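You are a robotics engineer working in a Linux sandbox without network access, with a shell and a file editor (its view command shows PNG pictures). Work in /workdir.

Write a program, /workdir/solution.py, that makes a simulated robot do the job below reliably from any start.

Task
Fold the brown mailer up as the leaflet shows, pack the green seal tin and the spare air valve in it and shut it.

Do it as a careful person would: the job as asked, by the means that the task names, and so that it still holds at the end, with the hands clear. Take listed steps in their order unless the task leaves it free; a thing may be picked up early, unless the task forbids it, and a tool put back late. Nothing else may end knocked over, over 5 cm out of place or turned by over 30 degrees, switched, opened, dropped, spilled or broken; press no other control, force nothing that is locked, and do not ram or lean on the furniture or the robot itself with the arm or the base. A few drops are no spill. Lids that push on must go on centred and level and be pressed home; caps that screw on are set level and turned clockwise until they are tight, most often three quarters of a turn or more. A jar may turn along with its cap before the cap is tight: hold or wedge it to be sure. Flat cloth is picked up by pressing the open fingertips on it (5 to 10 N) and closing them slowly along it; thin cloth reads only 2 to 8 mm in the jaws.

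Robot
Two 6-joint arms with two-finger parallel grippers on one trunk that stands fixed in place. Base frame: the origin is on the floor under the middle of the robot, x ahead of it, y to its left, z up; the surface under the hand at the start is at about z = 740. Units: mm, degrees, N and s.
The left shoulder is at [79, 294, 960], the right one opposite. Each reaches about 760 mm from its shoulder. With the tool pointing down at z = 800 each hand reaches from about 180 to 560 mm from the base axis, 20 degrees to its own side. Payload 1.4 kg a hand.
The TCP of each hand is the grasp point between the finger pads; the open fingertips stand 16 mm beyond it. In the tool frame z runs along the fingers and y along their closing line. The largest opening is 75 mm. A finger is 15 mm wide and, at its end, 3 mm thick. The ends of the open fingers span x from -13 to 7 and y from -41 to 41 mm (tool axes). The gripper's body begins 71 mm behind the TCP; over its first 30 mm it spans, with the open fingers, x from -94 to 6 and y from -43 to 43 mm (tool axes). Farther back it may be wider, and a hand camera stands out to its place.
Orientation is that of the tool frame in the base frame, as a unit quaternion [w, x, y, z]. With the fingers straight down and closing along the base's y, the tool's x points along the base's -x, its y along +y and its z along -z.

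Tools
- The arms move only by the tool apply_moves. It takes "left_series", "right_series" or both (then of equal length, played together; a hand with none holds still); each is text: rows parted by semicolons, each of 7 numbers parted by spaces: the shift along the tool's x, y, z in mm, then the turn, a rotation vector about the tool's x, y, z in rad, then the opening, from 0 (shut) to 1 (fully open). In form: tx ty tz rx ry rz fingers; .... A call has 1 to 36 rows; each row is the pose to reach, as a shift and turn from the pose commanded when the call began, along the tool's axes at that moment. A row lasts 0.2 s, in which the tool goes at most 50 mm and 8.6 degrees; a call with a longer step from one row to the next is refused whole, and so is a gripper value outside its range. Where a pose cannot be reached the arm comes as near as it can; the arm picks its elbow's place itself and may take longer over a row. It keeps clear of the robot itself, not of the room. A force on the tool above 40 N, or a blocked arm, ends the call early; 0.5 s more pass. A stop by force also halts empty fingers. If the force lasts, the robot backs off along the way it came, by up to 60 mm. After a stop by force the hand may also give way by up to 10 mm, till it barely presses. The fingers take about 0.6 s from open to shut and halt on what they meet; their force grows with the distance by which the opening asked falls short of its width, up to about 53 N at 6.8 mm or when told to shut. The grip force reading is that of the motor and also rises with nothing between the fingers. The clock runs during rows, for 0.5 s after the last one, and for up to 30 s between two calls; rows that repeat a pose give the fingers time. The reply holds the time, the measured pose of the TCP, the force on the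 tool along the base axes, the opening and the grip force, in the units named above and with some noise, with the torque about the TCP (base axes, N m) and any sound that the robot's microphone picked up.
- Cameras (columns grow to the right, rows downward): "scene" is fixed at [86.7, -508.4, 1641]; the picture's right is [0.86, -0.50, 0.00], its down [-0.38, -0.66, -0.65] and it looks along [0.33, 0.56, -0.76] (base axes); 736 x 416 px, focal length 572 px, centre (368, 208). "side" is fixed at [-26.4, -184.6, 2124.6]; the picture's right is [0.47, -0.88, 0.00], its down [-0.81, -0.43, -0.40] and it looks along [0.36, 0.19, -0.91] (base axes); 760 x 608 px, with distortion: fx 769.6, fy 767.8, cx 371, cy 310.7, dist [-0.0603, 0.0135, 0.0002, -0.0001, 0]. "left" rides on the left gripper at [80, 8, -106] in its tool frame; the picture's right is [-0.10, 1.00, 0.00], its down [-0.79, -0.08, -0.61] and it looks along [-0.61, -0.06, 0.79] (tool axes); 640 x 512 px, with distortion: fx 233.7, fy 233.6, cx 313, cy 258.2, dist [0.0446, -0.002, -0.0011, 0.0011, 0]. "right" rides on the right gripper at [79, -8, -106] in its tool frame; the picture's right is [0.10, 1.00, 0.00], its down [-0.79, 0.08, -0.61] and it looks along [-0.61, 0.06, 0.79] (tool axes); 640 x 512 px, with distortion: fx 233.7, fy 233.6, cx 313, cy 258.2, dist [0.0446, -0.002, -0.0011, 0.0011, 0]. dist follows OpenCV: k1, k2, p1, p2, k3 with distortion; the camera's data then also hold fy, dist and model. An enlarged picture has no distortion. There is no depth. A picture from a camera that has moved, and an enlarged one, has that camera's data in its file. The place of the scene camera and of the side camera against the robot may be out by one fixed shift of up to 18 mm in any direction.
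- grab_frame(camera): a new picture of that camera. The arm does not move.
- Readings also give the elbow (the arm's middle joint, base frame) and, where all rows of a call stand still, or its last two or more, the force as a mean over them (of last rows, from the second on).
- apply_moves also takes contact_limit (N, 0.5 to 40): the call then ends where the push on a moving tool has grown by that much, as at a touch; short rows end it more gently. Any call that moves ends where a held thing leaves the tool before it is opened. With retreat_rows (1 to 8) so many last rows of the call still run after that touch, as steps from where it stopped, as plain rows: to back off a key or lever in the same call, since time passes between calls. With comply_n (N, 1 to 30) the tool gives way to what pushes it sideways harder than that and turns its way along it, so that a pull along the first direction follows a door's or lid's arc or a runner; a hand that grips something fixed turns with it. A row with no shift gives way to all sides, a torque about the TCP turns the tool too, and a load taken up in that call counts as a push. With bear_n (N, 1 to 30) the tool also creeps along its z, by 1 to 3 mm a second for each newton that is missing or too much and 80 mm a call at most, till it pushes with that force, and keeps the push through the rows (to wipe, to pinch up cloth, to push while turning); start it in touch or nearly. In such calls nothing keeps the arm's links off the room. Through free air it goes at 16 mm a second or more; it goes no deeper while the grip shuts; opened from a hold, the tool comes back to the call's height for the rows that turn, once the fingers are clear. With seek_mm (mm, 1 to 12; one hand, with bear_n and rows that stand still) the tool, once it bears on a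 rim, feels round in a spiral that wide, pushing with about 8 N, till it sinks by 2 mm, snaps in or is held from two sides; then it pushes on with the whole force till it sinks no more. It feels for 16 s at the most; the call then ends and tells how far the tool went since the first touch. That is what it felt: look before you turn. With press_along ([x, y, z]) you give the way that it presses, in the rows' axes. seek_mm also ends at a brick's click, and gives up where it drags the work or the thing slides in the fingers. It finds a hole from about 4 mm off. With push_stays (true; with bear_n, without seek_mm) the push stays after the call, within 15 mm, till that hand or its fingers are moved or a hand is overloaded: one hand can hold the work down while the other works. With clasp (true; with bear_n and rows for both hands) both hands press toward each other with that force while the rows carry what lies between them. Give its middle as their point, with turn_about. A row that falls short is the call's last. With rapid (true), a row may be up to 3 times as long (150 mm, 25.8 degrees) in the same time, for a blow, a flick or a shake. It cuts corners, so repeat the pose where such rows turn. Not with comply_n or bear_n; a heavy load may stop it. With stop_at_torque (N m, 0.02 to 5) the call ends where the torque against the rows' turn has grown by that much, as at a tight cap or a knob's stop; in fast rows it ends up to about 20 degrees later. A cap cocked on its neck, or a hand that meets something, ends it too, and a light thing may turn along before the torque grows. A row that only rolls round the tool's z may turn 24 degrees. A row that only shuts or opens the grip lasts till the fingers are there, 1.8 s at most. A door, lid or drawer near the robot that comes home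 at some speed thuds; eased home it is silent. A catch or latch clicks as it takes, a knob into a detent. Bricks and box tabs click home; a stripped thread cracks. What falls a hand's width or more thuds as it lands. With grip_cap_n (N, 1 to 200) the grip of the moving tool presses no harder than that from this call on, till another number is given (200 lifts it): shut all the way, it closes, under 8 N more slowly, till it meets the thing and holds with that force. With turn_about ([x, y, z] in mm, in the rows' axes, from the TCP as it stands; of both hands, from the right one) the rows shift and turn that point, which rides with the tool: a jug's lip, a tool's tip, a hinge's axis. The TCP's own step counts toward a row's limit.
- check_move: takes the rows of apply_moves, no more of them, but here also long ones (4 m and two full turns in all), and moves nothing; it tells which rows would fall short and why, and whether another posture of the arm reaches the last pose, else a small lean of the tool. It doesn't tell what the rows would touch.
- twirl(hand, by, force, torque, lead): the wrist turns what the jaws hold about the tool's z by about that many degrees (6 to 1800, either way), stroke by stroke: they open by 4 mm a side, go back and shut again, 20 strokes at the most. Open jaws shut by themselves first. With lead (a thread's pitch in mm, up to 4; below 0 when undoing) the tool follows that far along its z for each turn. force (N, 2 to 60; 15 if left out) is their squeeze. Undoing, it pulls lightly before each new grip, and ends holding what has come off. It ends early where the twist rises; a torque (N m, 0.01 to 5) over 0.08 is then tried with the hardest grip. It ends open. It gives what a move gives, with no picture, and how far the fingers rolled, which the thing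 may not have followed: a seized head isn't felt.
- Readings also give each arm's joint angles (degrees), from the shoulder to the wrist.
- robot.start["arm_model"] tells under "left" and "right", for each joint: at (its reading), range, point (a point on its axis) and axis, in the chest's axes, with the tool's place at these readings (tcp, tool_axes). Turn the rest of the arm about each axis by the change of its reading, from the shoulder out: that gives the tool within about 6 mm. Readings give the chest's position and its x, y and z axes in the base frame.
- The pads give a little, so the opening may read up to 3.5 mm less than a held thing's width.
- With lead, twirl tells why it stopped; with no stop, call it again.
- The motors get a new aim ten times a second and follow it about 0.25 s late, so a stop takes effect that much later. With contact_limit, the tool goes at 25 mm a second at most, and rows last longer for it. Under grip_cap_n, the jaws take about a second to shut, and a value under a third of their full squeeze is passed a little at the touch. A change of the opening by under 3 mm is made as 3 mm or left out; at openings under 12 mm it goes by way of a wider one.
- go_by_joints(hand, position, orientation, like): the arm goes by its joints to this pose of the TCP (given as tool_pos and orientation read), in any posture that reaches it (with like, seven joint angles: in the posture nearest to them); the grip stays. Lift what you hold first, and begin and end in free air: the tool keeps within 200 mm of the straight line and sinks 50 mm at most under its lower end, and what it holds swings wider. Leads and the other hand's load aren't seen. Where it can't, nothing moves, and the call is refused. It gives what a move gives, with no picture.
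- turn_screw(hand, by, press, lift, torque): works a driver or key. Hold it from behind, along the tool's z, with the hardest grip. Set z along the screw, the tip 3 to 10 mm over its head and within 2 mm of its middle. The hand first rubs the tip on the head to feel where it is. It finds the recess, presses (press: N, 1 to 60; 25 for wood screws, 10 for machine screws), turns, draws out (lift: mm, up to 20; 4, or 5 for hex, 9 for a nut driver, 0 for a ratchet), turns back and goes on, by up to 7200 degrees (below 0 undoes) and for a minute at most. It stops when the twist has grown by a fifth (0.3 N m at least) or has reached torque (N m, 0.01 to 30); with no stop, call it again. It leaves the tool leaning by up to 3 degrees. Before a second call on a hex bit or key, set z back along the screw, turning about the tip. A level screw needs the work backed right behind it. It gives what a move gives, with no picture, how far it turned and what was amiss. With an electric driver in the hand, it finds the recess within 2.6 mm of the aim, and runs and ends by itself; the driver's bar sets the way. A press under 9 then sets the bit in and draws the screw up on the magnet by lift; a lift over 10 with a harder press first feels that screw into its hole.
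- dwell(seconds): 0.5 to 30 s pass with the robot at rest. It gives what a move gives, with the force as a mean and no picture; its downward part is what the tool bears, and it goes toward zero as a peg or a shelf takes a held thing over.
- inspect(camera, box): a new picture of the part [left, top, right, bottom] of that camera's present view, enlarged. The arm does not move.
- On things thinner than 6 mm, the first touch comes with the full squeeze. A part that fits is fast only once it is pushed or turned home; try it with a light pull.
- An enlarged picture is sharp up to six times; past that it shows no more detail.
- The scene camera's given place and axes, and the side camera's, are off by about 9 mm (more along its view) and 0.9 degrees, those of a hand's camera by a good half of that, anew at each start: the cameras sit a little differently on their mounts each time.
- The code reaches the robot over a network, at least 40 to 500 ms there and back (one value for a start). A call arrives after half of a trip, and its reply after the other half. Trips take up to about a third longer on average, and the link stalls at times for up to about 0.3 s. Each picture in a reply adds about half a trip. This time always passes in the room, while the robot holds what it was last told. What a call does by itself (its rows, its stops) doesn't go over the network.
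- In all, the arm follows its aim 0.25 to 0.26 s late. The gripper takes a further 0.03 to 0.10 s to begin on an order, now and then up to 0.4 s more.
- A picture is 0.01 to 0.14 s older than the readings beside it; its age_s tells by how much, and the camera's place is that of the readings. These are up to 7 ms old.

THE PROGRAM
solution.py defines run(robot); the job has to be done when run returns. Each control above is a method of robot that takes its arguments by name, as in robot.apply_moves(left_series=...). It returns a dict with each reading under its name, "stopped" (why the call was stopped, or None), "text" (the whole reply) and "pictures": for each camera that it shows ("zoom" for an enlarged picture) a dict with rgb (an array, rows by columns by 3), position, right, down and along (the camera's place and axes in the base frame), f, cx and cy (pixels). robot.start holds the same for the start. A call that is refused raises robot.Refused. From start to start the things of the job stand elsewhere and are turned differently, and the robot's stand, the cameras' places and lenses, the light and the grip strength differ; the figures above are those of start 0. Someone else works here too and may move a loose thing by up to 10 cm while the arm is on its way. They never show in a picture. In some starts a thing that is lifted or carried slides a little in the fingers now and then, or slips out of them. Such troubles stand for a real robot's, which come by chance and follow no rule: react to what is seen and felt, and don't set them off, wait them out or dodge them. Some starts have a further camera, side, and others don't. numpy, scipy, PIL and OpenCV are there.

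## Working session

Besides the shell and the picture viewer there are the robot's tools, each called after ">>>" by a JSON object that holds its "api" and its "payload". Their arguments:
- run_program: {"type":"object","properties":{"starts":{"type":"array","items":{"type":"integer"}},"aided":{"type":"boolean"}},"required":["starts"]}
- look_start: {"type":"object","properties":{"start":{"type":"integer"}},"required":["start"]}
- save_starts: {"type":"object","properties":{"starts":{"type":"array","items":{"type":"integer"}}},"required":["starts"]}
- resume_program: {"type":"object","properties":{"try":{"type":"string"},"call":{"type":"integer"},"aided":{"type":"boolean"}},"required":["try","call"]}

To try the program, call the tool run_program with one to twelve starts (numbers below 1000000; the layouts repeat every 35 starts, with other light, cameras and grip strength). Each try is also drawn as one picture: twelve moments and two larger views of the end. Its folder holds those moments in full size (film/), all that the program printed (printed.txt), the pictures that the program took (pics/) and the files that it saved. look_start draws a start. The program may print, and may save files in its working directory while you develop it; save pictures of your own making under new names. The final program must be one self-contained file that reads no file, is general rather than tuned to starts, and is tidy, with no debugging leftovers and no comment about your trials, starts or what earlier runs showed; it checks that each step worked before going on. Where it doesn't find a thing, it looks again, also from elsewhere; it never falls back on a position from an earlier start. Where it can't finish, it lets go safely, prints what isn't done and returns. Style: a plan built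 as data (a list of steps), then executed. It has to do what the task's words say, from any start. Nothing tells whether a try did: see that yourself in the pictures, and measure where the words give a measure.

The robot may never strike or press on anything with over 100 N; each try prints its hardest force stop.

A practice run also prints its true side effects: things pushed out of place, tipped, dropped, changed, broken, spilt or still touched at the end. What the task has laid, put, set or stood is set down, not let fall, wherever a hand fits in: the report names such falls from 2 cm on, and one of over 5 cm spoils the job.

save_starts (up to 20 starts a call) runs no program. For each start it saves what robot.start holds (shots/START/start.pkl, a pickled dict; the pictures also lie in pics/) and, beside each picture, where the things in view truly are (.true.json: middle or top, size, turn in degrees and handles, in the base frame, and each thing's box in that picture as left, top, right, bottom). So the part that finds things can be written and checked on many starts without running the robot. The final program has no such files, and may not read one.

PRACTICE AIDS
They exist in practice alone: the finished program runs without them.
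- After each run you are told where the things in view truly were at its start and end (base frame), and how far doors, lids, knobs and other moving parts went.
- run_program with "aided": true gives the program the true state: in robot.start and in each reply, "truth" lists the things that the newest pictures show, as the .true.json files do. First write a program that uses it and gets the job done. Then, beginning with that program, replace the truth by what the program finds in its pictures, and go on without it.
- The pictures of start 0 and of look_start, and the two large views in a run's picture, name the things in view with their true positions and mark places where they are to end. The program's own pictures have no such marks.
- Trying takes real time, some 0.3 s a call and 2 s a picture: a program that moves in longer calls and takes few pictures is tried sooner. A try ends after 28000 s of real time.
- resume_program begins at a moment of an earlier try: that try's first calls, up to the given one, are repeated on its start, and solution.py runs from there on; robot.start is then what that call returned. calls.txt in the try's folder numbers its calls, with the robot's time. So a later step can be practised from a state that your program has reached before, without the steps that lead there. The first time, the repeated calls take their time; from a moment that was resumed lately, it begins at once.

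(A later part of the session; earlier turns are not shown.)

```bash
cd /workdir && ls && cat src/common.py && cat src/x12.py
```

```text
calib.py
clear.py
dry.py
fingerfit.py
fingerfit2.py
fit2.py
geo.py
lib
mk.py
pics
plan.py
rect.py
runs
sheet.py
shots
solution.py
src
start0
summ.py
top.py
v
HAND={1:'right',-1:'left'}
class Job:
    def __init__(j,robot):
        j.spy,j.body,j.eyes,j.m=begin(robot)
    def ck(j,name): checkpoint(name,j.spy,body=j.body,eyes=j.eyes,mailer=j.m)
    def st(j,tag,s,*names):
        h=HAND[s]; j.eyes.look(h); j.spy.grab_frame(camera=HAND[-s])
        print(tag,j.m.local(j.body.pose(h).tip),np.round(j.body.reply[h+'_wrist_force']),j.body.gap(h),j.spy.angles(*[n if n in ('front','back','lid','flap') else h+' '+n for n in names]),j.spy.where()[:-1])
    def pose(j,s,point,along,back,gap=None,edge=None,push=(0,0,0)):
        k=vec(s,1,1); m=j.m; R=m.axes@frame(k*along,k*back); of=TIP
        if edge is not None: of=TIP+vec(0,np.sign(R[:,1]@m.axes@(k*edge))*((gap or 0)/2+3),0)
        return Pose(m.point(*(k*point)),R,gap,of,m.axes@(k*push))
    def grip(j,s,e=88,r=33,gap=None,f=0,x=55,b=28,lift=0):
        up=vec(0,-cos(e),sin(e))
        return j.pose(s,vec(x,-51.5,1.5+lift)+r*up,-up*cos(b)-vec(sin(b),0,0),(1,0,0),gap,push=(0,0,-f))
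    def park(j,s): return Pose(vec(330,-s*330,900),DOWNW(),0)
    def take(j,s):
        b,h=j.body,HAND[s]
        b.move({h:j.grip(s,84,gap=45,lift=70)},step=35,swing=True); b.move({h:j.grip(s,84,gap=45)},step=15); b.settle(h)
        b.move({h:j.grip(s,84,gap=0)},hold=2); j.attach(s); b.move({h:j.grip(s,90,f=9)},step=10); j.follow()
    def leave(j,s):
        b,h=j.body,HAND[s]
        b.move({h:j.grip(s,84)},step=10); b.move({h:[j.grip(s,84,gap=30)]},hold=1); b.move({h:[j.grip(s,84,gap=30,lift=60),j.pose(s,(200,-100,130),(-.3,0,-1),(1,-1,0),0)]},step=25)
    def lean(j,s,p,lx,ly,cam,gap=0,edge=None,push=(0,0,0),tilt=0):
        T=about((-1,0,0),tilt); c=vec(0,51.5,1.5)
        return j.pose(s,c+T@(vec(*p)-c),T@vec(-np.tan(np.radians(lx)),np.tan(np.radians(ly)),-1),T@vec(cos(cam),sin(cam),0),gap,edge,push)
    def ears(j,s):
        b,h,m=j.body,HAND[s],j.m
        def ear(end,a,r=37,z=36,f=0,cam=0):
            ly=np.interp(a,[0,90],[12,0]) if end<0 else (np.interp(a,[0,60],[10,25]) if cam<0 else np.interp(a,[20,90],[38,21]))
            out=8
            p=vec(90+r*cos(a)+out*sin(a),end*(51.5-r*sin(a)+out*cos(a)),z)
            return j.lean(s,p,48,ly,cam,push=f*vec(-sin(a),-end*cos(a),0))
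        j.follow(); b.move({h:ear(-1,-25,z=90)},step=35,swing=True)
        b.move({h:[ear(-1,-25)]+[ear(-1,a,f=2) for a in range(0,141,20)]},step=12); m.angles[h+' front ear']=140; j.st('fe',s,'front ear','front')
        j.spy.dwell(seconds=4); m.angles[h+' front ear']=83
        b.move({h:[ear(-1,a) for a in (120,90,55)]+[ear(-1,55,r=70,z=70)]},step=20); j.st('fe rest',s,'front ear','front','back')
        j.follow(); w=j.spy.now('back') or m.angles['back']
        hook=lambda x,y: j.lean(s,(x,y,32),50,8,-90); y=51.5+45/np.tan(np.radians(w))+22
        b.move({h:[hook(185,20),hook(170,y),hook(126,y)]},step=20); j.st('behind',s,'back ear','back')
        m.angles['back']=90
        b.move({h:[ear(1,a,r=34,f=3,cam=-95) for a in range(0,91,18)]+[j.lean(s,(165,15,45),48,30,-95),j.lean(s,(165,45,42),48,38,5)]+[ear(1,a,r=35,f=3,cam=8) for a in range(10,151,20)]},step=12); m.angles[h+' back ear']=140; j.st('be',s,'back ear','back','front ear')
        j.spy.dwell(seconds=4); m.angles[h+' back ear']=m.angles['back']=83
        b.move({h:[ear(1,120,cam=12),ear(1,90,cam=12),j.lean(s,(150,10,60),48,25,10),j.pose(s,(200,-60,120),(-.3,0,-1),(1,-1,0),0)]},step=20); j.st('be rest',s,'back ear','back','front ear')
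    def attach(j,s):
        held=j.body.pose(HAND[s]); m=j.m; c=m.local(held.tip); c[1]=-51.5; y=m.axes.T@held.R[:,1]
        m.held=HAND[s],c[0],np.degrees(np.arctan2(y[1],y[0]))
    def follow(j):
        m=j.m; h,x,yaw=m.held; p=j.body.pose(h); y=p.R[:,1]; m.place[2]=wrap(np.degrees(np.arctan2(y[1],y[0]))-yaw)
        up=np.cross(m.axes[:,0],y); up*=np.sign(up[2]); foot=p.tip-up*(p.tip[2]-TABLE-1.5)/up[2]
        m.place[:2]=(foot-m.axes@vec(x,-51.5,0))[:2]
    def side(j,s):
        b,h,o,m=j.body,HAND[s],HAND[-s],j.m; N=('outer','top','inner','back','back ear','front ear')
        j.follow(); held=b.aimed(o); print('follow',m.place)
        b.move({h:j.lean(s,(250,0,70),45,10,-90),o:held.moved((0,0,35))},step=30,swing=True)
        b.move({h:[j.lean(s,(240,0,16),45,10,-90),j.lean(s,(208,0,15),45,10,-90)]},step=12); j.st('under',s,*N)
        up=lambda a,r,l,f=1.5: j.lean(s,(93.3+r*cos(a)+2*sin(a),-3,1.5+r*sin(a)-2*cos(a)),l,15,-90,edge=(-1,0,0),push=(-f*sin(a),0,f*cos(a)))
        b.move({h:up(16,114,47),o:held},step=8); j.follow()
        b.move({h:[up(a,r,l) for a,r,l in ((35,108,50),(55,105,45),(75,105,35),(92,105,28))]},step=15); m.angles[h+' outer']=90; j.st('raised',s,*N); j.follow()
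        def roll(x,z,g,l,push=(0,0,0),gap=None):
            p=j.lean(s,(x,-5,z),l,25,-90,g if gap is None else gap,push=push); y=p.R[:,1]*np.sign(p.R[:,1]@m.axes[:,0]*s)
            return Pose(p.tip+y*g/2,p.R,p.gap,TIP,p.push)
        b.move({h:[roll(x,z,g,24,(-2.5*sin(a),0,2.5*cos(a))) for a,x,z,g in ((110,82,101,15),(135,66,91,35),(160,55,79,52),(180,51,66,58))]},step=10); m.angles.update({h+' top':90}); j.st('flat',s,*N)
        j.ck('flat')
        b.move({h:[roll(53,45,50,20,(0,0,-2))]},step=8); j.st(210,s,*N)
        b.move({h:[roll(63,32,36,14,(-2,0,-1))]},step=8); j.st(235,s,*N)
        b.move({h:[roll(75,26,21,6,(-3,0,0))]},step=6); j.st(255,s,*N)
        b.move({h:[roll(85,25,10,0,(-3,0,0),0)]},step=4,hold=3); m.angles.update({h+' inner':90}); print([l for l in b.reply.get('text','').split('\n') if 'sound' in l or 'click' in l]); j.st('shut',s,*N)
        b.move({h:[roll(77,25,26,0)]},hold=2); j.st('open',s,*N)
        b.move({h:[roll(77,85,26,0),j.pose(s,(200,-60,120),(-.3,0,-1),(1,-1,0),0)]},step=20); j.st('left',s,*N)
def run(robot):
    j=Job(robot); b,m=j.body,j.m
    if DRY:
        m.angles.update(back=60,front=88); b.jump('right',j.grip(1,x=42,b=24,r=35))
    j.attach(1); b.move({'right':b.aimed('right').moved(push=(0,0,-9))})
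    j.ears(-1); m.angles['back']=82
    j.leave(1); true_place(j.spy,j.eyes,m); j.take(-1); true_place(j.spy,j.eyes,m,'right')
    j.ears(1); j.ck('ears'); j.side(1)
```

```bash
cd /workdir && cat lib/a_math.py lib/b_arm.py lib/d_mailer.py
```

```text
import cv2
import numpy as np
from scipy.ndimage import map_coordinates
from scipy.spatial.transform import Rotation

HANDS = ("left", "right")
TABLE = 740.0
UP = np.array([0.0, 0.0, 1.0])


# ---------------------------------------------------------------- geometry

def vec(*values):
    return np.array(values, float)


def cos(degrees):
    return np.cos(np.radians(degrees))


def sin(degrees):
    return np.sin(np.radians(degrees))


def unit(v):
    return v / np.maximum(np.linalg.norm(v, axis=-1, keepdims=True), 1e-9)


def wrap(degrees):
    return (degrees + 180.0) % 360.0 - 180.0


def turn(rotvec):
    return cv2.Rodrigues(np.asarray(rotvec, float))[0]


def about(axis, degrees):
    return turn(np.asarray(axis, float) * np.radians(degrees))


def rotvec(matrix):
    return Rotation.from_matrix(matrix).as_rotvec()


def frame(z, x):
    """Axes with the given z, and x as near to the given one as may be."""
    z, x = unit(vec(*z)), vec(*x)
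    x = unit(x - z * (x @ z))
    return np.c_[x, np.cross(z, x), z]


# ---------------------------------------------------------------- the arms

UPPER_ARM, FOREARM, WRIST_LINK, SHOULDER_OFFSET, ELBOW_BEND = 264.0, 252.2, 74.1, 20.0, 13.8
WRIST_IN_TOOL = vec(-44, 0, -166.2)
TIP = vec(-1, 0, 16)
JOINT_LOW, JOINT_HIGH = vec(-140, -80, 20, -86, -84, -115), vec(140, 116, 170, 86, 84, 115)
FRICTION_LAG = vec(0.0, 0.35, 0.35, 0.75, 0.65, 0.7)
STIFFNESS = vec(300, 200, 200, 17, 17, 12)
# Joint offsets (degrees), give of shoulder, elbow and wrist under weight, tool offset (mm).
CALIBRATION_SPREAD = vec(1, 1.5, 1.5, 2.5, 2.5, 3, 0.3, 0.6, 0.8, 1.5, 1.5, 1.5)


class Arm:
    """Kinematics of one arm, with what is known of its errors. Joint angles are in degrees."""

    def __init__(self, hand):
        self.hand = hand
        self.shoulder = vec(60, 300 if hand == "left" else -300, 960)
        self.calibration = np.zeros(len(CALIBRATION_SPREAD))
        self.mount = np.zeros(6)
        self.command = None
        self.aim = None
        self.of = TIP
        self.push = np.zeros(3)
        self.opening = 1.0
        self.lead = np.zeros(6)
        self.trim = np.zeros(6)

    def solve(self, p, R):
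        w = p + R @ WRIST_IN_TOOL - self.shoulder
        yaw = np.degrees(np.arctan2(w[1], w[0]))
        out, across, z = vec(cos(yaw), sin(yaw), 0), vec(-sin(yaw), cos(yaw), 0), R[:, 2]
        lean = np.degrees(np.arctan2(z @ out, z[2])) % 360
        side = np.degrees(np.arcsin(np.clip(z @ across, -1, 1)))
        r, h = w @ out - SHOULDER_OFFSET - WRIST_LINK * sin(lean), w[2] - WRIST_LINK * cos(lean)
        bend = (r * r + h * h - UPPER_ARM ** 2 - FOREARM ** 2) / (2 * UPPER_ARM * FOREARM)
        elbow = np.degrees(np.arccos(np.clip(bend, -1, 1)))
        lift = np.degrees(np.arctan2(r, h) - np.arctan2(FOREARM * sin(elbow), UPPER_ARM + FOREARM * cos(elbow)))
        x = out * cos(lean) - UP * sin(lean)
        roll = np.degrees(np.arctan2(R[:, 0] @ np.cross(z, x), R[:, 0] @ x))
        return vec(yaw, lift, elbow + ELBOW_BEND, lean - lift - elbow - ELBOW_BEND, side, roll)

    def chain(self, q):
        """The places of shoulder, elbow, forearm's end and wrist, and the tool's axes."""
        out, across = vec(cos(q[0]), sin(q[0]), 0), vec(-sin(q[0]), cos(q[0]), 0)
        points, lean = [self.shoulder + SHOULDER_OFFSET * out], q[1] + q[2] + q[3]
        for length, angle in ((UPPER_ARM, q[1]), (FOREARM, q[1] + q[2] - ELBOW_BEND), (WRIST_LINK, lean)):
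            points.append(points[-1] + length * (out * sin(angle) + UP * cos(angle)))
        z = (out * sin(lean) + UP * cos(lean)) * cos(q[4]) + across * sin(q[4])
        x = out * cos(lean) - UP * sin(lean)
        x = x * cos(q[5]) + np.cross(z, x) * sin(q[5])
        return np.array(points), np.c_[x, np.cross(z, x), z]

    def forward(self, q):
        points, R = self.chain(q)
        return points[3] - R @ WRIST_IN_TOOL, R

    def error(self, q, calibration):
        points, R = self.chain(q)
        reach = (np.r_[points, [points[3] + 56 * R[:, 2]]] @ vec(cos(q[0]), sin(q[0]), 0)) / 100
        load = [sum(mass * (reach[at] - reach[joint]) for at, mass in ((1, 1.0), (2, 0.8), (4, 1.0)) if at > joint)
                for joint in range(3)]
        return calibration[:6] + np.r_[0, calibration[6:9] * (load - vec(10, 4, 0)), 0, 0]

    def true_pose(self, q, calibration=None):
        """Where the tool really is when the motors read q."""
        calibration = self.calibration if calibration is None else calibration
        p, R = self.forward(q + self.error(q, calibration))
        return p + R @ calibration[9:], R

    def motors(self, p, R):
        """The motor readings at which the tool really is at this pose."""
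        q = self.solve(p - R @ self.calibration[9:], R)
        return q - self.error(q - self.calibration[:6], self.calibration)

    def strain(self, q, push, of):
        """How far the soft joints must be sent beyond q for a point of the tool to push with this force."""
        if not push.any():
            return np.zeros(6)
        tips = np.array([p + R @ of for p, R in map(self.forward, [q, *(q + 0.1 * np.eye(6))])])
        torque = (tips[1:] - tips[0]) @ push / 1000 / np.radians(0.1)
        return np.degrees(torque / STIFFNESS)

    def slack(self, p, R):
        """Degrees left to the nearest joint limit."""
        q = self.motors(p, R)
        return min((q - JOINT_LOW).min(), (JOINT_HIGH - q).min())


class Pose:
    """A tool pose in the base frame, the fingers' opening in mm (None keeps it) and the fingertip's push in N."""

    def __init__(self, point, axes, gap=None, of=TIP, push=(0, 0, 0)):
        self.p, self.R, self.gap, self.of, self.push = point - axes @ of, axes, gap, of, vec(*push)

    def at(self, of):
        return self.p + self.R @ of

    @property
    def tip(self):
        return self.at(self.of)

    def moved(self, shift=(0, 0, 0), gap=None, push=(0, 0, 0)):
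        return Pose(self.tip + shift, self.R, self.gap if gap is None else gap, self.of, push)


class Body:
    """Moves both arms through true poses and keeps their readings."""

    def __init__(self, robot):
        self.robot = robot
        self.arms = {hand: Arm(hand) for hand in HANDS}
        self.reply = robot.start
        for hand, arm in self.arms.items():
            arm.opening = self.gap(hand) / 75
            self.resync(hand)

    def reading(self, hand):
        w, x, y, z = self.reply[hand + "_orientation"]
        return vec(*self.reply[hand + "_tool_pos"]), Rotation.from_quat([x, y, z, w]).as_matrix()

    def joints(self, hand):
        return self.arms[hand].solve(*self.reading(hand))

    def pose(self, hand):
        arm = self.arms[hand]
        p, R = arm.true_pose(self.joints(hand))
        return Pose(p + R @ arm.of, R, of=arm.of)

    def aimed(self, hand):
        arm = self.arms[hand]
        p, R = arm.true_pose(arm.aim)
        return Pose(p + R @ arm.of, R, of=arm.of, push=arm.push)

    def lag(self, hand):
        """How far the fingertip stands from where it was sent."""
        return self.pose(hand).tip - self.aimed(hand).tip

    def gap(self, hand):
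        return self.reply[hand + "_finger_gap"]

    def resync(self, hand):
        arm = self.arms[hand]
        arm.command, arm.aim = self.reading(hand), self.joints(hand)
        arm.lead, arm.push = np.zeros(6), np.zeros(3)

    def jump(self, hand, pose):
        """Goes to a pose in free air by the joints, which also fixes the commanded pose."""
        arm = self.arms[hand]
        q = arm.motors(pose.p, pose.R)
        p, R = arm.forward(q)
        x, y, z, w = Rotation.from_matrix(R).as_quat()
        self.reply = self.robot.go_by_joints(hand=hand, position=[float(v) for v in p],
                                             orientation=[float(v) for v in (w, x, y, z)])
        arm.command, arm.aim, arm.lead, arm.push = (p, R), q, np.zeros(6), np.zeros(3)

    def rows(self, paths, step, swing):
        """Cuts the paths into rows of joint angles and openings, played together."""
        now = {hand: (self.aimed(hand), self.arms[hand].opening) for hand in paths}
        rows = {hand: [] for hand in paths}
        for i in range(max(map(len, paths.values()))):
            legs, count = {}, 1
            for hand, path in paths.items():
                (a, opening), b, arm = now[hand], path[min(i, len(path) - 1)], self.arms[hand]
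                qa, qb = arm.motors(a.p, a.R), arm.motors(b.p, b.R)
                turned = rotvec(a.R.T @ b.R)
                way, angle = np.linalg.norm(b.tip - a.at(b.of)), np.degrees(np.linalg.norm(turned))
                if swing:
                    stations = [arm.forward(qa + f * (qb - qa)) for f in np.linspace(0, 1, 7)]
                    way = 6 * max(np.linalg.norm(v[0] - u[0]) for u, v in zip(stations, stations[1:]))
                    angle = 6 * np.degrees(max(np.linalg.norm(rotvec(u[1].T @ v[1])) for u, v in zip(stations, stations[1:])))
                change = np.linalg.norm(b.push - a.push)
                count = max(count, int(np.ceil(max(way / step, angle / 6.5, change / (4 + step / 4)))))
                now[hand] = b, opening if b.gap is None else b.gap / 75
                legs[hand] = a, b, qa, qb, turned, opening
            for hand, (a, b, qa, qb, turned, opening) in legs.items():
                for f in np.arange(1, count + 1) / count:
                    at = Pose(a.at(b.of) + f * (b.tip - a.at(b.of)), a.R @ turn(f * turned), of=b.of)
                    q = qa + f * (qb - qa) if swing else self.arms[hand].motors(at.p, at.R)
                    rows[hand].append((q, opening + f * (now[hand][1] - opening), a.push + f * (b.push - a.push), b.of))
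        return rows

    def move(self, paths, step=25, swing=False, hold=0, **options):
        """Leads the fingertips along straight lines (or, with swing, by the joints). False when stopped."""
        paths = {hand: path if isinstance(path, list) else [path] for hand, path in paths.items()}
        rows = {hand: row + row[-1:] * hold for hand, row in self.rows(paths, step, swing).items()}
        sent = {}
        for hand, row in rows.items():
            arm, sent[hand] = self.arms[hand], []
            before, lead = arm.aim, arm.lead
            for q, opening, push, arm.of in row:
                lead = np.clip(lead + 3 * (q - before), -FRICTION_LAG, FRICTION_LAG)
                sent[hand].append((arm.forward(q + lead + arm.trim + arm.strain(q, push, arm.of)), opening, q, lead, push))
                before = q
        return self.play(sent, options)

    def play(self, sent, options):
        while any(sent.values()):
            count = min(36, *map(len, sent.values()))
            for hand, row in sent.items():
                R0 = self.arms[hand].command[1]
                count = min([count] + [i for i in range(1, count) if np.trace(R0.T @ row[i][0][1]) < -0.6])
            series = {}
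            for hand, row in sent.items():
                p0, R0 = self.arms[hand].command
                lines, last = [], (p0, R0)
                for (p, R), opening, *_ in row[:count]:
                    shift, turned = p - last[0], rotvec(last[1].T @ R)
                    part = min(1, 49 / (np.linalg.norm(shift) + 1e-9), 0.148 / (np.linalg.norm(turned) + 1e-9))
                    last = last[0] + part * shift, last[1] @ turn(part * turned)
                    numbers = *(R0.T @ (last[0] - p0)), *rotvec(R0.T @ last[1]), np.clip(opening, 0, 1)
                    lines.append(" ".join(f"{v:.5f}" for v in numbers))
                series[hand + "_series"] = "; ".join(lines)
                arm = self.arms[hand]
                arm.command, (_, arm.opening, arm.aim, arm.lead, arm.push) = last, row[count - 1]
                sent[hand] = row[count:]
            self.reply = self.robot.apply_moves(**series, **options)
            if self.reply["stopped"]:
                for hand in sent:
                    self.resync(hand)
                return False
        return True

    def settle(self, *hands, within=1.0):
        """Trims the commands till the free fingertips stand where they were sent."""
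        for _ in range(4):
            off = [hand for hand in hands if np.linalg.norm(self.lag(hand)) > within]
            if not off:
                return
            for hand in off:
                arm = self.arms[hand]
                arm.trim = np.clip(arm.trim + 0.9 * (arm.aim - self.joints(hand)), -3, 3)
            self.move({hand: self.aimed(hand) for hand in off})


# ---------------------------------------------------------------- the mailer
# Its frame: origin on the table under the middle of the base, x to its right, y toward the lid.

BOARD = 3.0


def blank_panels():
    """Name -> (parent, point on the crease, axis of folding up, outline in the flat blank, creased sides)."""
    def both(half):
        return half + [(-x, y) for x, y in half[::-1]]

    panels = {
        "base": (None, (0, 0), (1, 0), both([(93.3, -51.5), (93.3, 51.5)]), {0, 1, 2, 3}),
        "front": ("base", (0, -51.5), (-1, 0), both([(10.7, -112.8), (91, -112.8), (91, -51.5)]), {1, 2, 3, 5}),
        "back": ("base", (0, 51.5), (1, 0), both([(91, 51.5), (91, 113.4)]), {0, 1, 2, 3}),
        "lid": ("back", (0, 112.5), (1, 0), both([(83, 112.5), (83, 213.6)]), {0, 1, 2, 3}),
        "flap": ("lid", (0, 212), (1, 0), both([(77.8, 212), (77.8, 249), (75.3, 258.6), (67.8, 265.8), (58, 268.4)]), {9}),
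    }
    ear = [(90, 55.2), (134.5, 55.2), (138, 58.7), (138, 95.2), (113.6, 109.3), (90, 110.8)]
    wing = [(82, 116.5), (91.5, 117.6), (101, 120.7), (110, 127.4), (121, 139.3), (134.6, 158.8), (134.6, 188.5), (82, 207.3)]
    for hand, s in (("left", -1), ("right", 1)):
        for name, parent, hinge, outline, creased in (
                ("front ear", "front", 90, [(x, -y) for x, y in ear], {5}),
                ("back ear", "back", 90, ear, {5}),
                ("wing", "lid", 82, wing, {7}),
                ("outer", "base", 93.3, [(93.3, -53.2), (155, -53.2), (155, 53.2), (93.3, 53.2)], {1, 3}),
                ("top", hand + " outer", 154.4, [(154.4, -48.8), (161.1, -48.8), (161.1, 48.8), (154.4, 48.8)], {0, 1, 2, 3}),
                ("inner", hand + " top", 161.1, [(161.1, -48.6), (221, -46.1), (221, -11), (221, 11), (221, 46.1), (161.1, 48.6)], {2, 5})):
            panels[f"{hand} {name}"] = parent, (s * hinge, 0), (0, -s), [(s * x, y) for x, y in outline], creased
    return panels


PANELS = blank_panels()


def edge_samples(outline, creased, step=5.0):
    """Points along a panel's sides, with the direction that has the panel on its left, and which are cut."""
    corners = np.c_[np.array(outline, float), np.zeros(len(outline))]
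    ahead = np.roll(corners, -1, 0)
    sense = np.sign(np.cross(corners, ahead)[:, 2].sum())
    rows = []
    for i, (a, b) in enumerate(zip(corners, ahead)):
        length = np.linalg.norm(b - a)
        if length >= 9:
            for f in np.linspace(3, length - 3, max(1, int(length / step))) / length:
                rows.append(np.r_[a + f * (b - a), sense * (b - a) / length, i not in creased])
    return np.array(rows)


EDGES = {name: edge_samples(panel[3], panel[4]) for name, panel in PANELS.items()}


class Mailer:
    """Where the mailer lies and how far each crease is folded."""

    def __init__(self, x, y, yaw):
        self.place = vec(x, y, yaw)
        self.angles = dict.fromkeys(PANELS, 0.0)

    @property
    def axes(self):
        return about(UP, self.place[2])

    def point(self, x, y, z):
        return vec(*self.place[:2], TABLE) + self.axes @ vec(x, y, z)

    def local(self, point):
        return (point - self.point(0, 0, 0)) @ self.axes

    def pose(self, point, along, back, gap=None, of=TIP, push=(0, 0, 0)):
        """A tool pose from the fingertip's place, the fingers' direction and the camera's side."""
        return Pose(self.point(*point), self.axes @ frame(along, back), gap, of, self.axes @ push)

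    def frames(self):
        """For each panel, the turn and shift that take the flat blank's middle plane to its place."""
        frames = {None: (self.axes, self.point(0, 0, BOARD / 2))}
        for name, (parent, hinge, axis, _, _) in PANELS.items():
            (R, p), hinge, fold = frames[parent], vec(*hinge, 0), about((*axis, 0), self.angles[name])
            frames[name] = R @ fold, p + R @ (hinge - fold @ hinge)
        return frames


def blank_outline(mailer):
    """Points and tangents of the flat blank's upper edge, but for the narrow slits."""
    rows = np.concatenate([edges[edges[:, 6] > 0] for edges in EDGES.values()])
    rows = rows[~((abs(abs(rows[:, 1]) - 54.2) < 1.5) & (abs(rows[:, 0]) < 140))]
    return mailer.point(0, 0, BOARD) + rows[:, :3] @ mailer.axes.T, rows[:, 3:6] @ mailer.axes.T


def fit_on_blank(view, place, mailer, reaches):
    """The camera's true place over the flat blank, as a change of the given one, with its information."""
    points, tangents = blank_outline(mailer)
    red, blue = view.rgb[..., 0], view.rgb[..., 2]
    warmth = (red - blue) / (red + blue + 20)
    change, prior = np.zeros(6), np.diag(vec(30, 30, 30, 10, 10, 10) ** -2.0)
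    for reach in reaches:
        uv, normals = view.normals(points, tangents, displaced(place, change))
        offsets = np.arange(-reach - 4, reach + 4.1, 0.5)
        spots = uv[:, None] + normals[:, None] * offsets[:, None]
        light, tint = view.sample(red, spots), view.sample(warmth, spots)
        card_to_table = (tint[:, 2:-14] > 0.08) & (tint[:, 16:] < -0.04)
        shift, found = peaks((light[:, 7:-9] - light[:, 9:-7]) * card_to_table, offsets[8:-8], 8)
        seen = uv + normals * shift[:, None]
        if found.sum() < 40:
            return None

        def residuals(x):
            return ((view.project(points, displaced(place, x)) - seen) * normals).sum(1)[found]

        change, information = refine(residuals, change, 0, prior, reach / 6)
    return (change, information) if np.median(abs(residuals(change))) < 0.45 else None
```

```bash
cd /workdir && cat lib/c_view.py lib/e_eyes.py lib/dev.py mk.py; cat src/x8.py src/x9.py src/x11.py
```

```text
# ---------------------------------------------------------------- pictures

MOUNT_SPREAD = vec(5, 5, 5, 0.5, 0.5, 0.5)
FINGER_DEPTH = vec(1.7, 0, -2.9, 0, 0, 0)
FINGER_SLANT = vec((-10.8, 10.9), (-14.6, 6.9), (-20.1, -0.1), (-25.8, -9.1), (-32.3, -19.1), (-38.2, -28.1), (-43.1, -35.1))
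FINGER_BACK = vec((2.4, 11.9), (3.6, 4.9), (5.0, -3.1), (6.4, -11.1), (9.5, -19.1), (13.7, -29.1), (17.8, -39.1), (21.5, -48.1))


class View:
    """A picture with its camera's lens and place."""

    def __init__(self, picture):
        self.rgb = cv2.GaussianBlur(np.asarray(picture["rgb"], np.float32), (0, 0), 0.6)
        self.focal = vec(picture["f"], picture.get("fy", picture["f"]))
        self.centre = vec(picture["cx"], picture["cy"])
        self.dist = vec(*picture.get("dist", (0, 0, 0, 0, 0)))
        self.p = vec(*picture["position"])
        u, _, v = np.linalg.svd(np.c_[picture["right"], picture["down"], picture["along"]])
        self.R = u @ v

    def project(self, points, place=None):
        p, R = place or (self.p, self.R)
        local = (points - p) @ R
        depth = np.maximum(local[..., 2], 1e-3)
        x, y = np.clip(local[..., 0] / depth, -2.5, 2.5), np.clip(local[..., 1] / depth, -2.5, 2.5)
        k1, k2, p1, p2, k3 = self.dist
        r2 = x * x + y * y
        k = 1 + r2 * (k1 + r2 * (k2 + r2 * k3))
        bent = x * k + 2 * p1 * x * y + p2 * (r2 + 2 * x * x), y * k + p1 * (r2 + 2 * y * y) + 2 * p2 * x * y
        return np.stack(bent, -1) * self.focal + self.centre

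    def sample(self, image, uv):
        return map_coordinates(image, [uv[..., 1], uv[..., 0]], order=1, cval=np.nan)

    def normals(self, points, tangents, place=None):
        uv = self.project(points, place)
        along = unit(self.project(points + tangents, place) - uv)
        return uv, np.c_[-along[:, 1], along[:, 0]]


def peaks(scores, offsets, least):
    """For each row, the offset of its best score to a part of a step, and whether it counts."""
    scores = np.nan_to_num(scores)
    best = scores.argmax(1)
    at, rows = np.clip(best, 1, scores.shape[1] - 2), np.arange(len(best))
    a, b, c = scores[rows, at - 1], scores[rows, at], scores[rows, at + 1]
    part = np.clip(0.5 * (a - c) / np.minimum(a - 2 * b + c, -1e-6), -0.5, 0.5)
    return offsets[at] + part * (offsets[1] - offsets[0]), (b > least) & (at == best)


def refine(residuals, x, mean, information, scale, rounds=3):
    """Robust Gauss-Newton steps under a Gaussian prior; gives the estimate and its information."""
    for _ in range(rounds):
        r = residuals(x)
        J = np.array([(residuals(x + 0.01 * e) - r) / 0.01 for e in np.eye(len(x))]).T
        weight = 1 / (scale ** 2 + r ** 2)
        H = J.T @ (J * weight[:, None]) + information
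        x = x - np.linalg.solve(H, J.T @ (weight * r) + information @ (x - mean))
    return x, H


def displaced(place, change):
    p, R = place
    return p + change[:3], turn(np.radians(change[3:6])) @ R


def finger_outline(gap):
    points, tangents = [], []
    for side in (-1, 1):
        slant = np.c_[FINGER_SLANT[:, 0], np.full(len(FINGER_SLANT), side * gap / 2), FINGER_SLANT[:, 1]]
        back = np.c_[np.full(len(FINGER_BACK), 7.0), side * (gap / 2 + FINGER_BACK[:, 0]), FINGER_BACK[:, 1]]
        for line, sense in ((slant, side), (back, -side)):
            for a, b in zip(line, line[1:]):
                points += [a + f * (b - a) for f in (0.125, 0.375, 0.625, 0.875)]
                tangents += [sense * unit(b - a)] * 4
        points += [vec(7, side * (gap / 2 + y), 14.7) for y in (1.2, 1.4, 1.6, 1.8)]
        tangents += [vec(0, -1, 0)] * 4
    return np.array(points), np.array(tangents)


def fit_mount(view, nominal, gap):
    """How the hand camera really sits, from the outline of the open fingers; None if they aren't clear."""
    points, tangents = finger_outline(gap)
    light, mount = view.rgb.max(2), np.zeros(6)
    for reach in (22, 12, 6, 3, 2):
        uv, normals = view.normals(points, tangents, displaced(nominal, mount))
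        offsets = np.arange(-reach - 3, reach + 3.1, 0.5)
        line = view.sample(light, uv[:, None] + normals[:, None] * offsets[:, None])
        dark_inside = line[:, 2:-10] < np.minimum(100, 0.7 * line[:, 10:-2])
        shift, found = peaks((line[:, 7:-5] - line[:, 5:-7]) * dark_inside, offsets[6:-6], 12)
        seen = uv + normals * shift[:, None]

        def residuals(x):
            return ((view.project(points, displaced(nominal, x)) - seen) * normals).sum(1)[found]

        mount, _ = refine(residuals, mount, 0, np.diag(MOUNT_SPREAD ** -2.0), reach / 5)
    return mount + FINGER_DEPTH if found.sum() > 85 and np.median(abs(residuals(mount))) < 0.35 else None


# ---------------------------------------------------------------- the hands' cameras

class Eyes:
    """Takes pictures with the hands' cameras and calibrates the arms on the flat blank."""

    def __init__(self, body):
        self.body = body
        self.nominal = {}
        self.sightings = []

    def look(self, hand):
        """A picture whose camera stands where the calibration puts it, and the motor angles."""
        view, arm = View(self.body.robot.grab_frame(camera=hand)["pictures"][hand]), self.body.arms[hand]
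        if hand not in self.nominal:
            p, R = self.body.reading(hand)
            self.nominal[hand] = R.T @ (view.p - p), R.T @ view.R
        R = view.R @ self.nominal[hand][1].T
        view.q = arm.solve(view.p - R @ self.nominal[hand][0], R)
        view.p, view.R = self.camera(hand, view.q)
        return view

    def camera(self, hand, q, calibration=None):
        arm = self.body.arms[hand]
        p, R = arm.true_pose(q, calibration)
        offset, axes = displaced(self.nominal[hand], arm.mount)
        return p + R @ offset, R @ axes

    def find_mount(self, hand, view):
        mount = fit_mount(view, self.nominal[hand], self.body.gap(hand))
        if mount is not None:
            self.body.arms[hand].mount = mount
            view.p, view.R = self.camera(hand, view.q)
        return mount is not None

    def sight_blank(self, hand, view, mailer):
        """Adds one picture of the flat blank to the calibration."""
        known = sum(sighting[0] == hand for sighting in self.sightings)
        fit = fit_on_blank(view, (view.p, view.R), mailer, (25, 14, 7, 4, 3) if known < 4 else (12, 6, 3, 3))
        if fit is None:
            return False
        p, R = displaced((view.p, view.R), fit[0])
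        spread = np.linalg.inv(fit[1]) + np.diag(vec(0.5, 0.5, 0.5, 0.15, 0.15, 0.15) ** 2)
        weight = np.linalg.cholesky(np.linalg.inv(spread)).T
        self.sightings.append((hand, view.q, mailer.local(p), mailer.axes.T @ R, weight))
        self.calibrate(mailer)
        return True

    def calibrate(self, mailer):
        arms, count = self.body.arms, len(CALIBRATION_SPREAD)

        def residuals(x):
            blank, misses = Mailer(*x[2 * count:]), []
            for hand, q, place, axes, weight in self.sightings:
                p, R = self.camera(hand, q, x[count * HANDS.index(hand):][:count])
                miss = np.r_[p - blank.point(*place), np.degrees(rotvec(R @ (blank.axes @ axes).T))]
                misses.append(weight @ miss)
            return np.concatenate(misses) / 3

        x = np.r_[arms["left"].calibration, arms["right"].calibration, mailer.place]
        spread = np.r_[CALIBRATION_SPREAD, CALIBRATION_SPREAD, 50, 50, 20]
        x, _ = refine(residuals, x, np.r_[np.zeros(2 * count), mailer.place], np.diag(spread ** -2.0) / 9, 1.0, 2)
        arms["left"].calibration, arms["right"].calibration, mailer.place = x[:count], x[count:2 * count], x[2 * count:]
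        self.miss = residuals(x).reshape(-1, 6) * 3


# ---------------------------------------------------------------- development only
import pickle, base64
np.set_printoptions(precision=1, suppress=True, linewidth=200)
TN = {'front wall': 'front', 'back wall': 'back', 'tuck flap': 'flap'}
def short(n):
    n = n.replace('brown mailer ', '')
    return TN.get(n, n.replace(' wall top', ' top').replace(' lid wing', ' wing').replace(' wall', ''))
def abbr(n): return ''.join(w[0] for w in n.split()).upper() if ' ' in n else n
class Spy:
    """wraps the robot: counts calls, keeps the truth, says when rows fall short"""
    def __init__(s, robot, calls=0):
        s.r = robot; s.start = robot.start; s.Refused = robot.Refused; s.truth = {}; s.fresh = set(); s.calls = calls; s.clock = 0; s.check = False; s.keep(robot.start); s.log = []
    def keep(s, r):
        if r.get('truth'): s.fresh = {short(t['name']) for t in r['truth']}
        for t in r.get('truth', []): s.truth[short(t['name'])] = t
        s.clock = r.get('clock', s.clock)
        return r
    def __getattr__(s, name):
        def call(**kw):
            s.calls += 1
            r = s.keep(getattr(s.r, name)(**kw))
            if r.get('stopped'): print('   STOP', s.calls, r['stopped'][:110])
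            if name == 'apply_moves' and 'short' in r['text']: print('   SHORT', s.calls, [l for l in r['text'].split('\n') if 'short' in l][0][:200])
            return r
        return call
    def angles(s, *names):
        return ' '.join(f"{abbr(n)}={s.truth[n]['now']:.0f}" + ('' if n in s.fresh else '?') for n in names if n in s.truth)
    def now(s, n): return s.truth[n]['now']
    def where(s):
        t = s.truth['brown mailer']; return f"{t['centre']} {t['yaw']}"
_rows = Body.rows
def rows_checked(self, paths, step, swing):
    rows = _rows(self, paths, step, swing)
    for h, row in rows.items():
        Q = np.array([q for q, *_ in row]); sl = np.minimum(Q - JOINT_LOW, JOINT_HIGH - Q)
        if sl.min() < 0: print('   LIMIT', h, 'joint', sl.min(0).argmin() + 1, Q[sl.min(1).argmin()])
    return rows
Body.rows = rows_checked
def checkpoint(name, spy, **things):
    body = things['body']; body.robot = None; reply = body.reply; body.reply = {k: v for k, v in reply.items() if k != 'pictures'}
    import copy
    state = {k: flat(v) for k, v in things.items()}
    pickle.dump((spy.calls, state), open(f'ck_{name}.pkl', 'wb')); body.robot = spy
    print('CHECKPOINT', name, 'call', spy.calls)
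def flat(o):
    if isinstance(o, (Body, Arm, Eyes, Mailer, Pose)): return ('obj', type(o).__name__, {k: flat(v) for k, v in o.__dict__.items() if k not in ('robot', 'body', 'eyes')})
    if isinstance(o, dict): return {k: flat(v) for k, v in o.items()}
    return o
def unflat(o):
    if isinstance(o, tuple) and len(o) == 3 and isinstance(o[0], str) and o[0] == 'obj':
        c = globals()[o[1]]; x = c.__new__(c); x.__dict__.update({k: unflat(v) for k, v in o[2].items()}); return x
    if isinstance(o, dict): return {k: unflat(v) for k, v in o.items()}
    return o
def restore(robot):
    calls, state = pickle.loads(base64.b64decode(STATE)); state = unflat(state); spy = Spy(robot, calls)
    for a in state['body'].arms.values(): a.__dict__.setdefault('of', TIP)
    state['body'].robot = spy; state['eyes'].body = state['body']
    return spy, state['body'], state['eyes'], state['mailer']
def DOWNW(yaw=0, tilt_y=0, tilt_x=0):
    """tool pointing down, leaning toward +y / +x by so many degrees, camera turned by yaw from -x"""
    return about((1, 0, 0), tilt_y) @ about((0, 1, 0), -tilt_x) @ about(UP, yaw) @ np.diag([-1., 1, -1])
def dev_calibrate(robot):
    spy = Spy(robot); body = Body(spy); eyes = Eyes(body)
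    t = spy.truth['brown mailer']; mailer = Mailer(*t['centre'][:2], t['yaw']); c = mailer.point(0, 0, 0)
    park = lambda s: Pose(vec(320, s * 330, 880), DOWNW(), 75)
    body.jump('left', park(1)); body.jump('right', park(-1))
    for h, s in (('right', -1), ('left', 1)):
        L = [(0, 20, 110, 0, 0, 0), (0, 40, 50, -45, 0, 0), (-20, 40, 50, 0, 35, 0), (0, 20, 50, 90, 30, 0), (0, 40, 50, 60, 0, 0), (20, 40, 50, 0, -5, 35), (-60, 70, 50, 20, -15, -5)]
        for i, (x, y, z, yaw, ty, tx) in enumerate(L):
            body.move({h: Pose(vec(min(c[0], 410) + x, s * max(y + s * c[1], y - 20), TABLE + z), DOWNW(-s * yaw, -s * ty, tx), 75)}, step=40, swing=True, hold=1)
            v = eyes.look(h)
            if i == 0 and not eyes.find_mount(h, v): print('no mount')
            if not eyes.sight_blank(h, v, mailer): print('no fit', h, i)
        body.move({h: [body.aimed(h).moved((0, 0, 50)), park(s).moved(gap=0)]}, step=40, swing=True)
    print('miss', eyes.miss.std(0), 'mailer', mailer.place, spy.where())
    checkpoint('cal', spy, body=body, eyes=eyes, mailer=mailer)
    return spy, body, eyes, mailer
def begin(robot):
    return restore(robot) if STATE else dev_calibrate(robot)
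DRY = False
def true_place(spy, eyes, m, h='left'):
    if DRY: return
    eyes.look(h); t = spy.truth['brown mailer']; old = m.place; m.place = vec(*t['centre'][:2], t['yaw'])
    print('   place', m.place, 'was', old, '' if 'brown mailer' in spy.fresh else 'STALE')
import sys,base64,glob
src=''.join(open(f).read() for f in sorted(glob.glob('/workdir/lib/[a-z]_*.py')))+open('/workdir/lib/dev.py').read()
if len(sys.argv)>2: src+='STATE=%r\n'%base64.b64encode(open(sys.argv[2],'rb').read())
else: src+='STATE=None\n'
open('/workdir/solution.py','w').write(src+open('/workdir/src/common.py').read()+open(sys.argv[1]).read())
def run(robot):
    spy, body, eyes, m = begin(robot)
    P,H='left','right'
    def st(tag,h=P):
        eyes.look(h); print(tag, m.local(body.pose(P).tip), np.round(body.reply[P+'_wrist_force']), round(body.reply[H+'_wrist_force'][2]), spy.angles('back','lid','front','right outer','right back ear'), spy.where())
    hold=lambda z,f=0,n=0,y=92,t=52: m.pose((15,y,z),(-.25,-sin(t),-cos(t)),(1,0,0),0,of=vec(-1,3,16),push=(0,-n,-f))
    tip=lambda y,z,u=0,n=0,f=0,x=25,t=0: m.pose((x,y,z),(-sin(t),sin(u)*cos(t),-cos(u)*cos(t)),(1,0,0),0,of=vec(-1,-3,16),push=(0,n,-f))
    body.move({P:tip(-119,60),H:hold(50)},step=40,swing=True)
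    body.move({H:[hold(14),hold(3,4)]},step=6)
    body.move({H:hold(3,16,2)},step=3); print('holder',m.local(body.pose(H).tip))
    for k in range(4):
        body.move({P:[tip(-119,10,-3),tip(-119,-2,-3,0,2)]},step=6)
        z=m.local(body.pose(P).tip)[2]
        arc=lambda a,r=164.3,u=-3,n=0,rad=0,t=0,f=0: tip(51.5-r*cos(a),z+r*sin(a),u,n+rad*cos(a)+f*sin(a),rad*sin(a)-f*cos(a),t=t)
        body.move({P:[tip(-113,z-2,-3,3,4),tip(-113,z-3,-3,8,6)]},step=3); st('pre')
        body.move({P:[arc(2,n=8)]},step=3)
        body.move({P:[arc(10,u=3,rad=8),arc(20,u=14,rad=7.5),arc(32,u=26,rad=7)]},step=6); st(32)
        body.move({P:[arc(16,u=10,rad=4),arc(12,180)]},step=12); st('rest')
        if DRY or spy.now('back')>2: break
    else: return
    body.move({P:[tip(-119,8),tip(-119,z+1.5)]},step=8)
    body.move({P:[tip(-110,z+1.5,0,4),arc(6,163,10,4),arc(14,156,30,3)]},step=5); st('2nd')
    for a,r,u,t in ((28,135,48,10),(45,105,55,15),(65,88,52,15),(90,85,35,15)):
        body.move({P:arc(a,r,u,f=2,t=t)},step=12); st(a)
    checkpoint('s90', spy, body=body, eyes=eyes, mailer=m)
    sw=lambda a,f=3: arc(a,np.interp(a,[90,135],[85,66]),np.interp(a,[60,90,135],[52,35,8]),f=f,t=15)
    for a,wait in ((130,0),(130,0),(130,0),(130,5),(130,20),(130,0),(140,0)):
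        body.move({P:[sw(k) for k in np.linspace(90,a,4)]},step=15)
        if wait: spy.dwell(seconds=wait)
        eyes.look(P); top=spy.angles('back','right outer')
        body.move({P:[sw(k,0) for k in np.linspace(a,50,4)]},step=20); eyes.look(P); print(a,wait,top,'->',spy.now('back'),round(spy.clock))
    spy.dwell(seconds=15); st('later')
def run(robot):
    spy, body, eyes, m = begin(robot)
    P,H='left','right'
    def st(tag,h=H):
        eyes.look(h); print(tag, m.local(body.pose(h).tip), np.round(body.reply[h+'_wrist_force']), body.gap(h), spy.angles('back','lid','front','right front ear'), spy.where())
    hold=lambda z,f=0,n=0,y=92,t=52: m.pose((15,y,z),(-.25,-sin(t),-cos(t)),(1,0,0),0,of=vec(-1,3,16),push=(0,-n,-f))
    tip=lambda y,z,u=0,n=0,f=0,x=25,t=0: m.pose((x,y,z),(-sin(t),sin(u)*cos(t),-cos(u)*cos(t)),(1,0,0),0,of=vec(-1,-3,16),push=(0,n,-f))
    arc=lambda a,r=164.3,u=-3,n=0,rad=0,t=0,f=0: tip(51.5-r*cos(a),-2+r*sin(a),u,n+rad*cos(a)+f*sin(a),rad*sin(a)-f*cos(a),t=t)
    sw=lambda a,f=3: arc(a,np.interp(a,[90,135],[85,66]),np.interp(a,[60,90,135],[52,35,8]),f=f,t=15)
    body.move({P:[sw(k) for k in np.linspace(90,130,4)]},step=15); spy.dwell(seconds=8)
    body.move({P:[sw(k,0) for k in np.linspace(130,70,4)]+[tip(-100,120,20)]},step=20)
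    body.move({P:tip(-250,150,0),H:[hold(25),hold(150,y=130,t=20)]},step=25); st('standing',P)
    th=spy.now('back') or 86
    def grip(th,e,r=33,gap=None,f=0,x=42,b=24):
        up=vec(0,-cos(e),sin(e)); c=vec(x,51.5-103*cos(th),1.5+103*sin(th))
        return m.pose(c+r*up,-up*cos(b)-vec(sin(b),0,0),(1,0,0),gap,push=(0,0,-f))
    body.move({H:[grip(th,th,100,40).moved((0,0,0)),grip(th,th,33,40)]},step=20); body.settle(H); st('around')
    body.move({H:grip(th,th,33,0)},hold=3); st('pinched')
    body.move({H:[grip(k,90-4*k/th) for k in np.linspace(th,0,7)[1:]]},step=15); st('down')
    body.move({H:[grip(0,e,f=4) for e in (100,112)]},step=10); st(112)
    body.move({H:[grip(0,e,f=4) for e in (124,138)]},step=10); st(138)
    spy.dwell(seconds=8); st('held')
    body.move({H:[grip(0,e,f=2) for e in (120,100,86)]},step=15); st('back')
    checkpoint('walls', spy, body=body, eyes=eyes, mailer=m)
    body.move({H:grip(0,86,gap=40)},hold=2); st('open'); st('open',P)
def run(robot):
    j=Job(robot); b,m=j.body,j.m
    if DRY:
        m.angles.update(back=60,front=88); b.jump('right',j.grip(1,x=42,b=24,r=35))
    true_place(j.spy,j.eyes,m)
    held=b.pose('right'); p,R=m.local(held.tip),m.axes.T@held.R; a=m.place.copy(); goal=vec(452,-25,-90)
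    def at(f,lift):
        m.place=a+f*(goal-a); return Pose(m.point(*p)+lift*UP,m.axes@R)
    b.move({'left':j.park(-1),'right':[at(0,35)]+[at(f,35) for f in (.25,.5,.75,1)]+[at(1,8),at(1,0).moved(push=(0,0,-5))]},step=20)
    b.move({'left':j.pose(-1,(200,-100,130),(-.3,0,-1),(1,-1,0),0)},step=35,swing=True); true_place(j.spy,j.eyes,m); j.ck('turned')
    j.ears(-1); m.angles['back']=82
    j.leave(1); true_place(j.spy,j.eyes,m); j.take(-1); true_place(j.spy,j.eyes,m,'right')
    j.ears(1); j.ck('ears')
```

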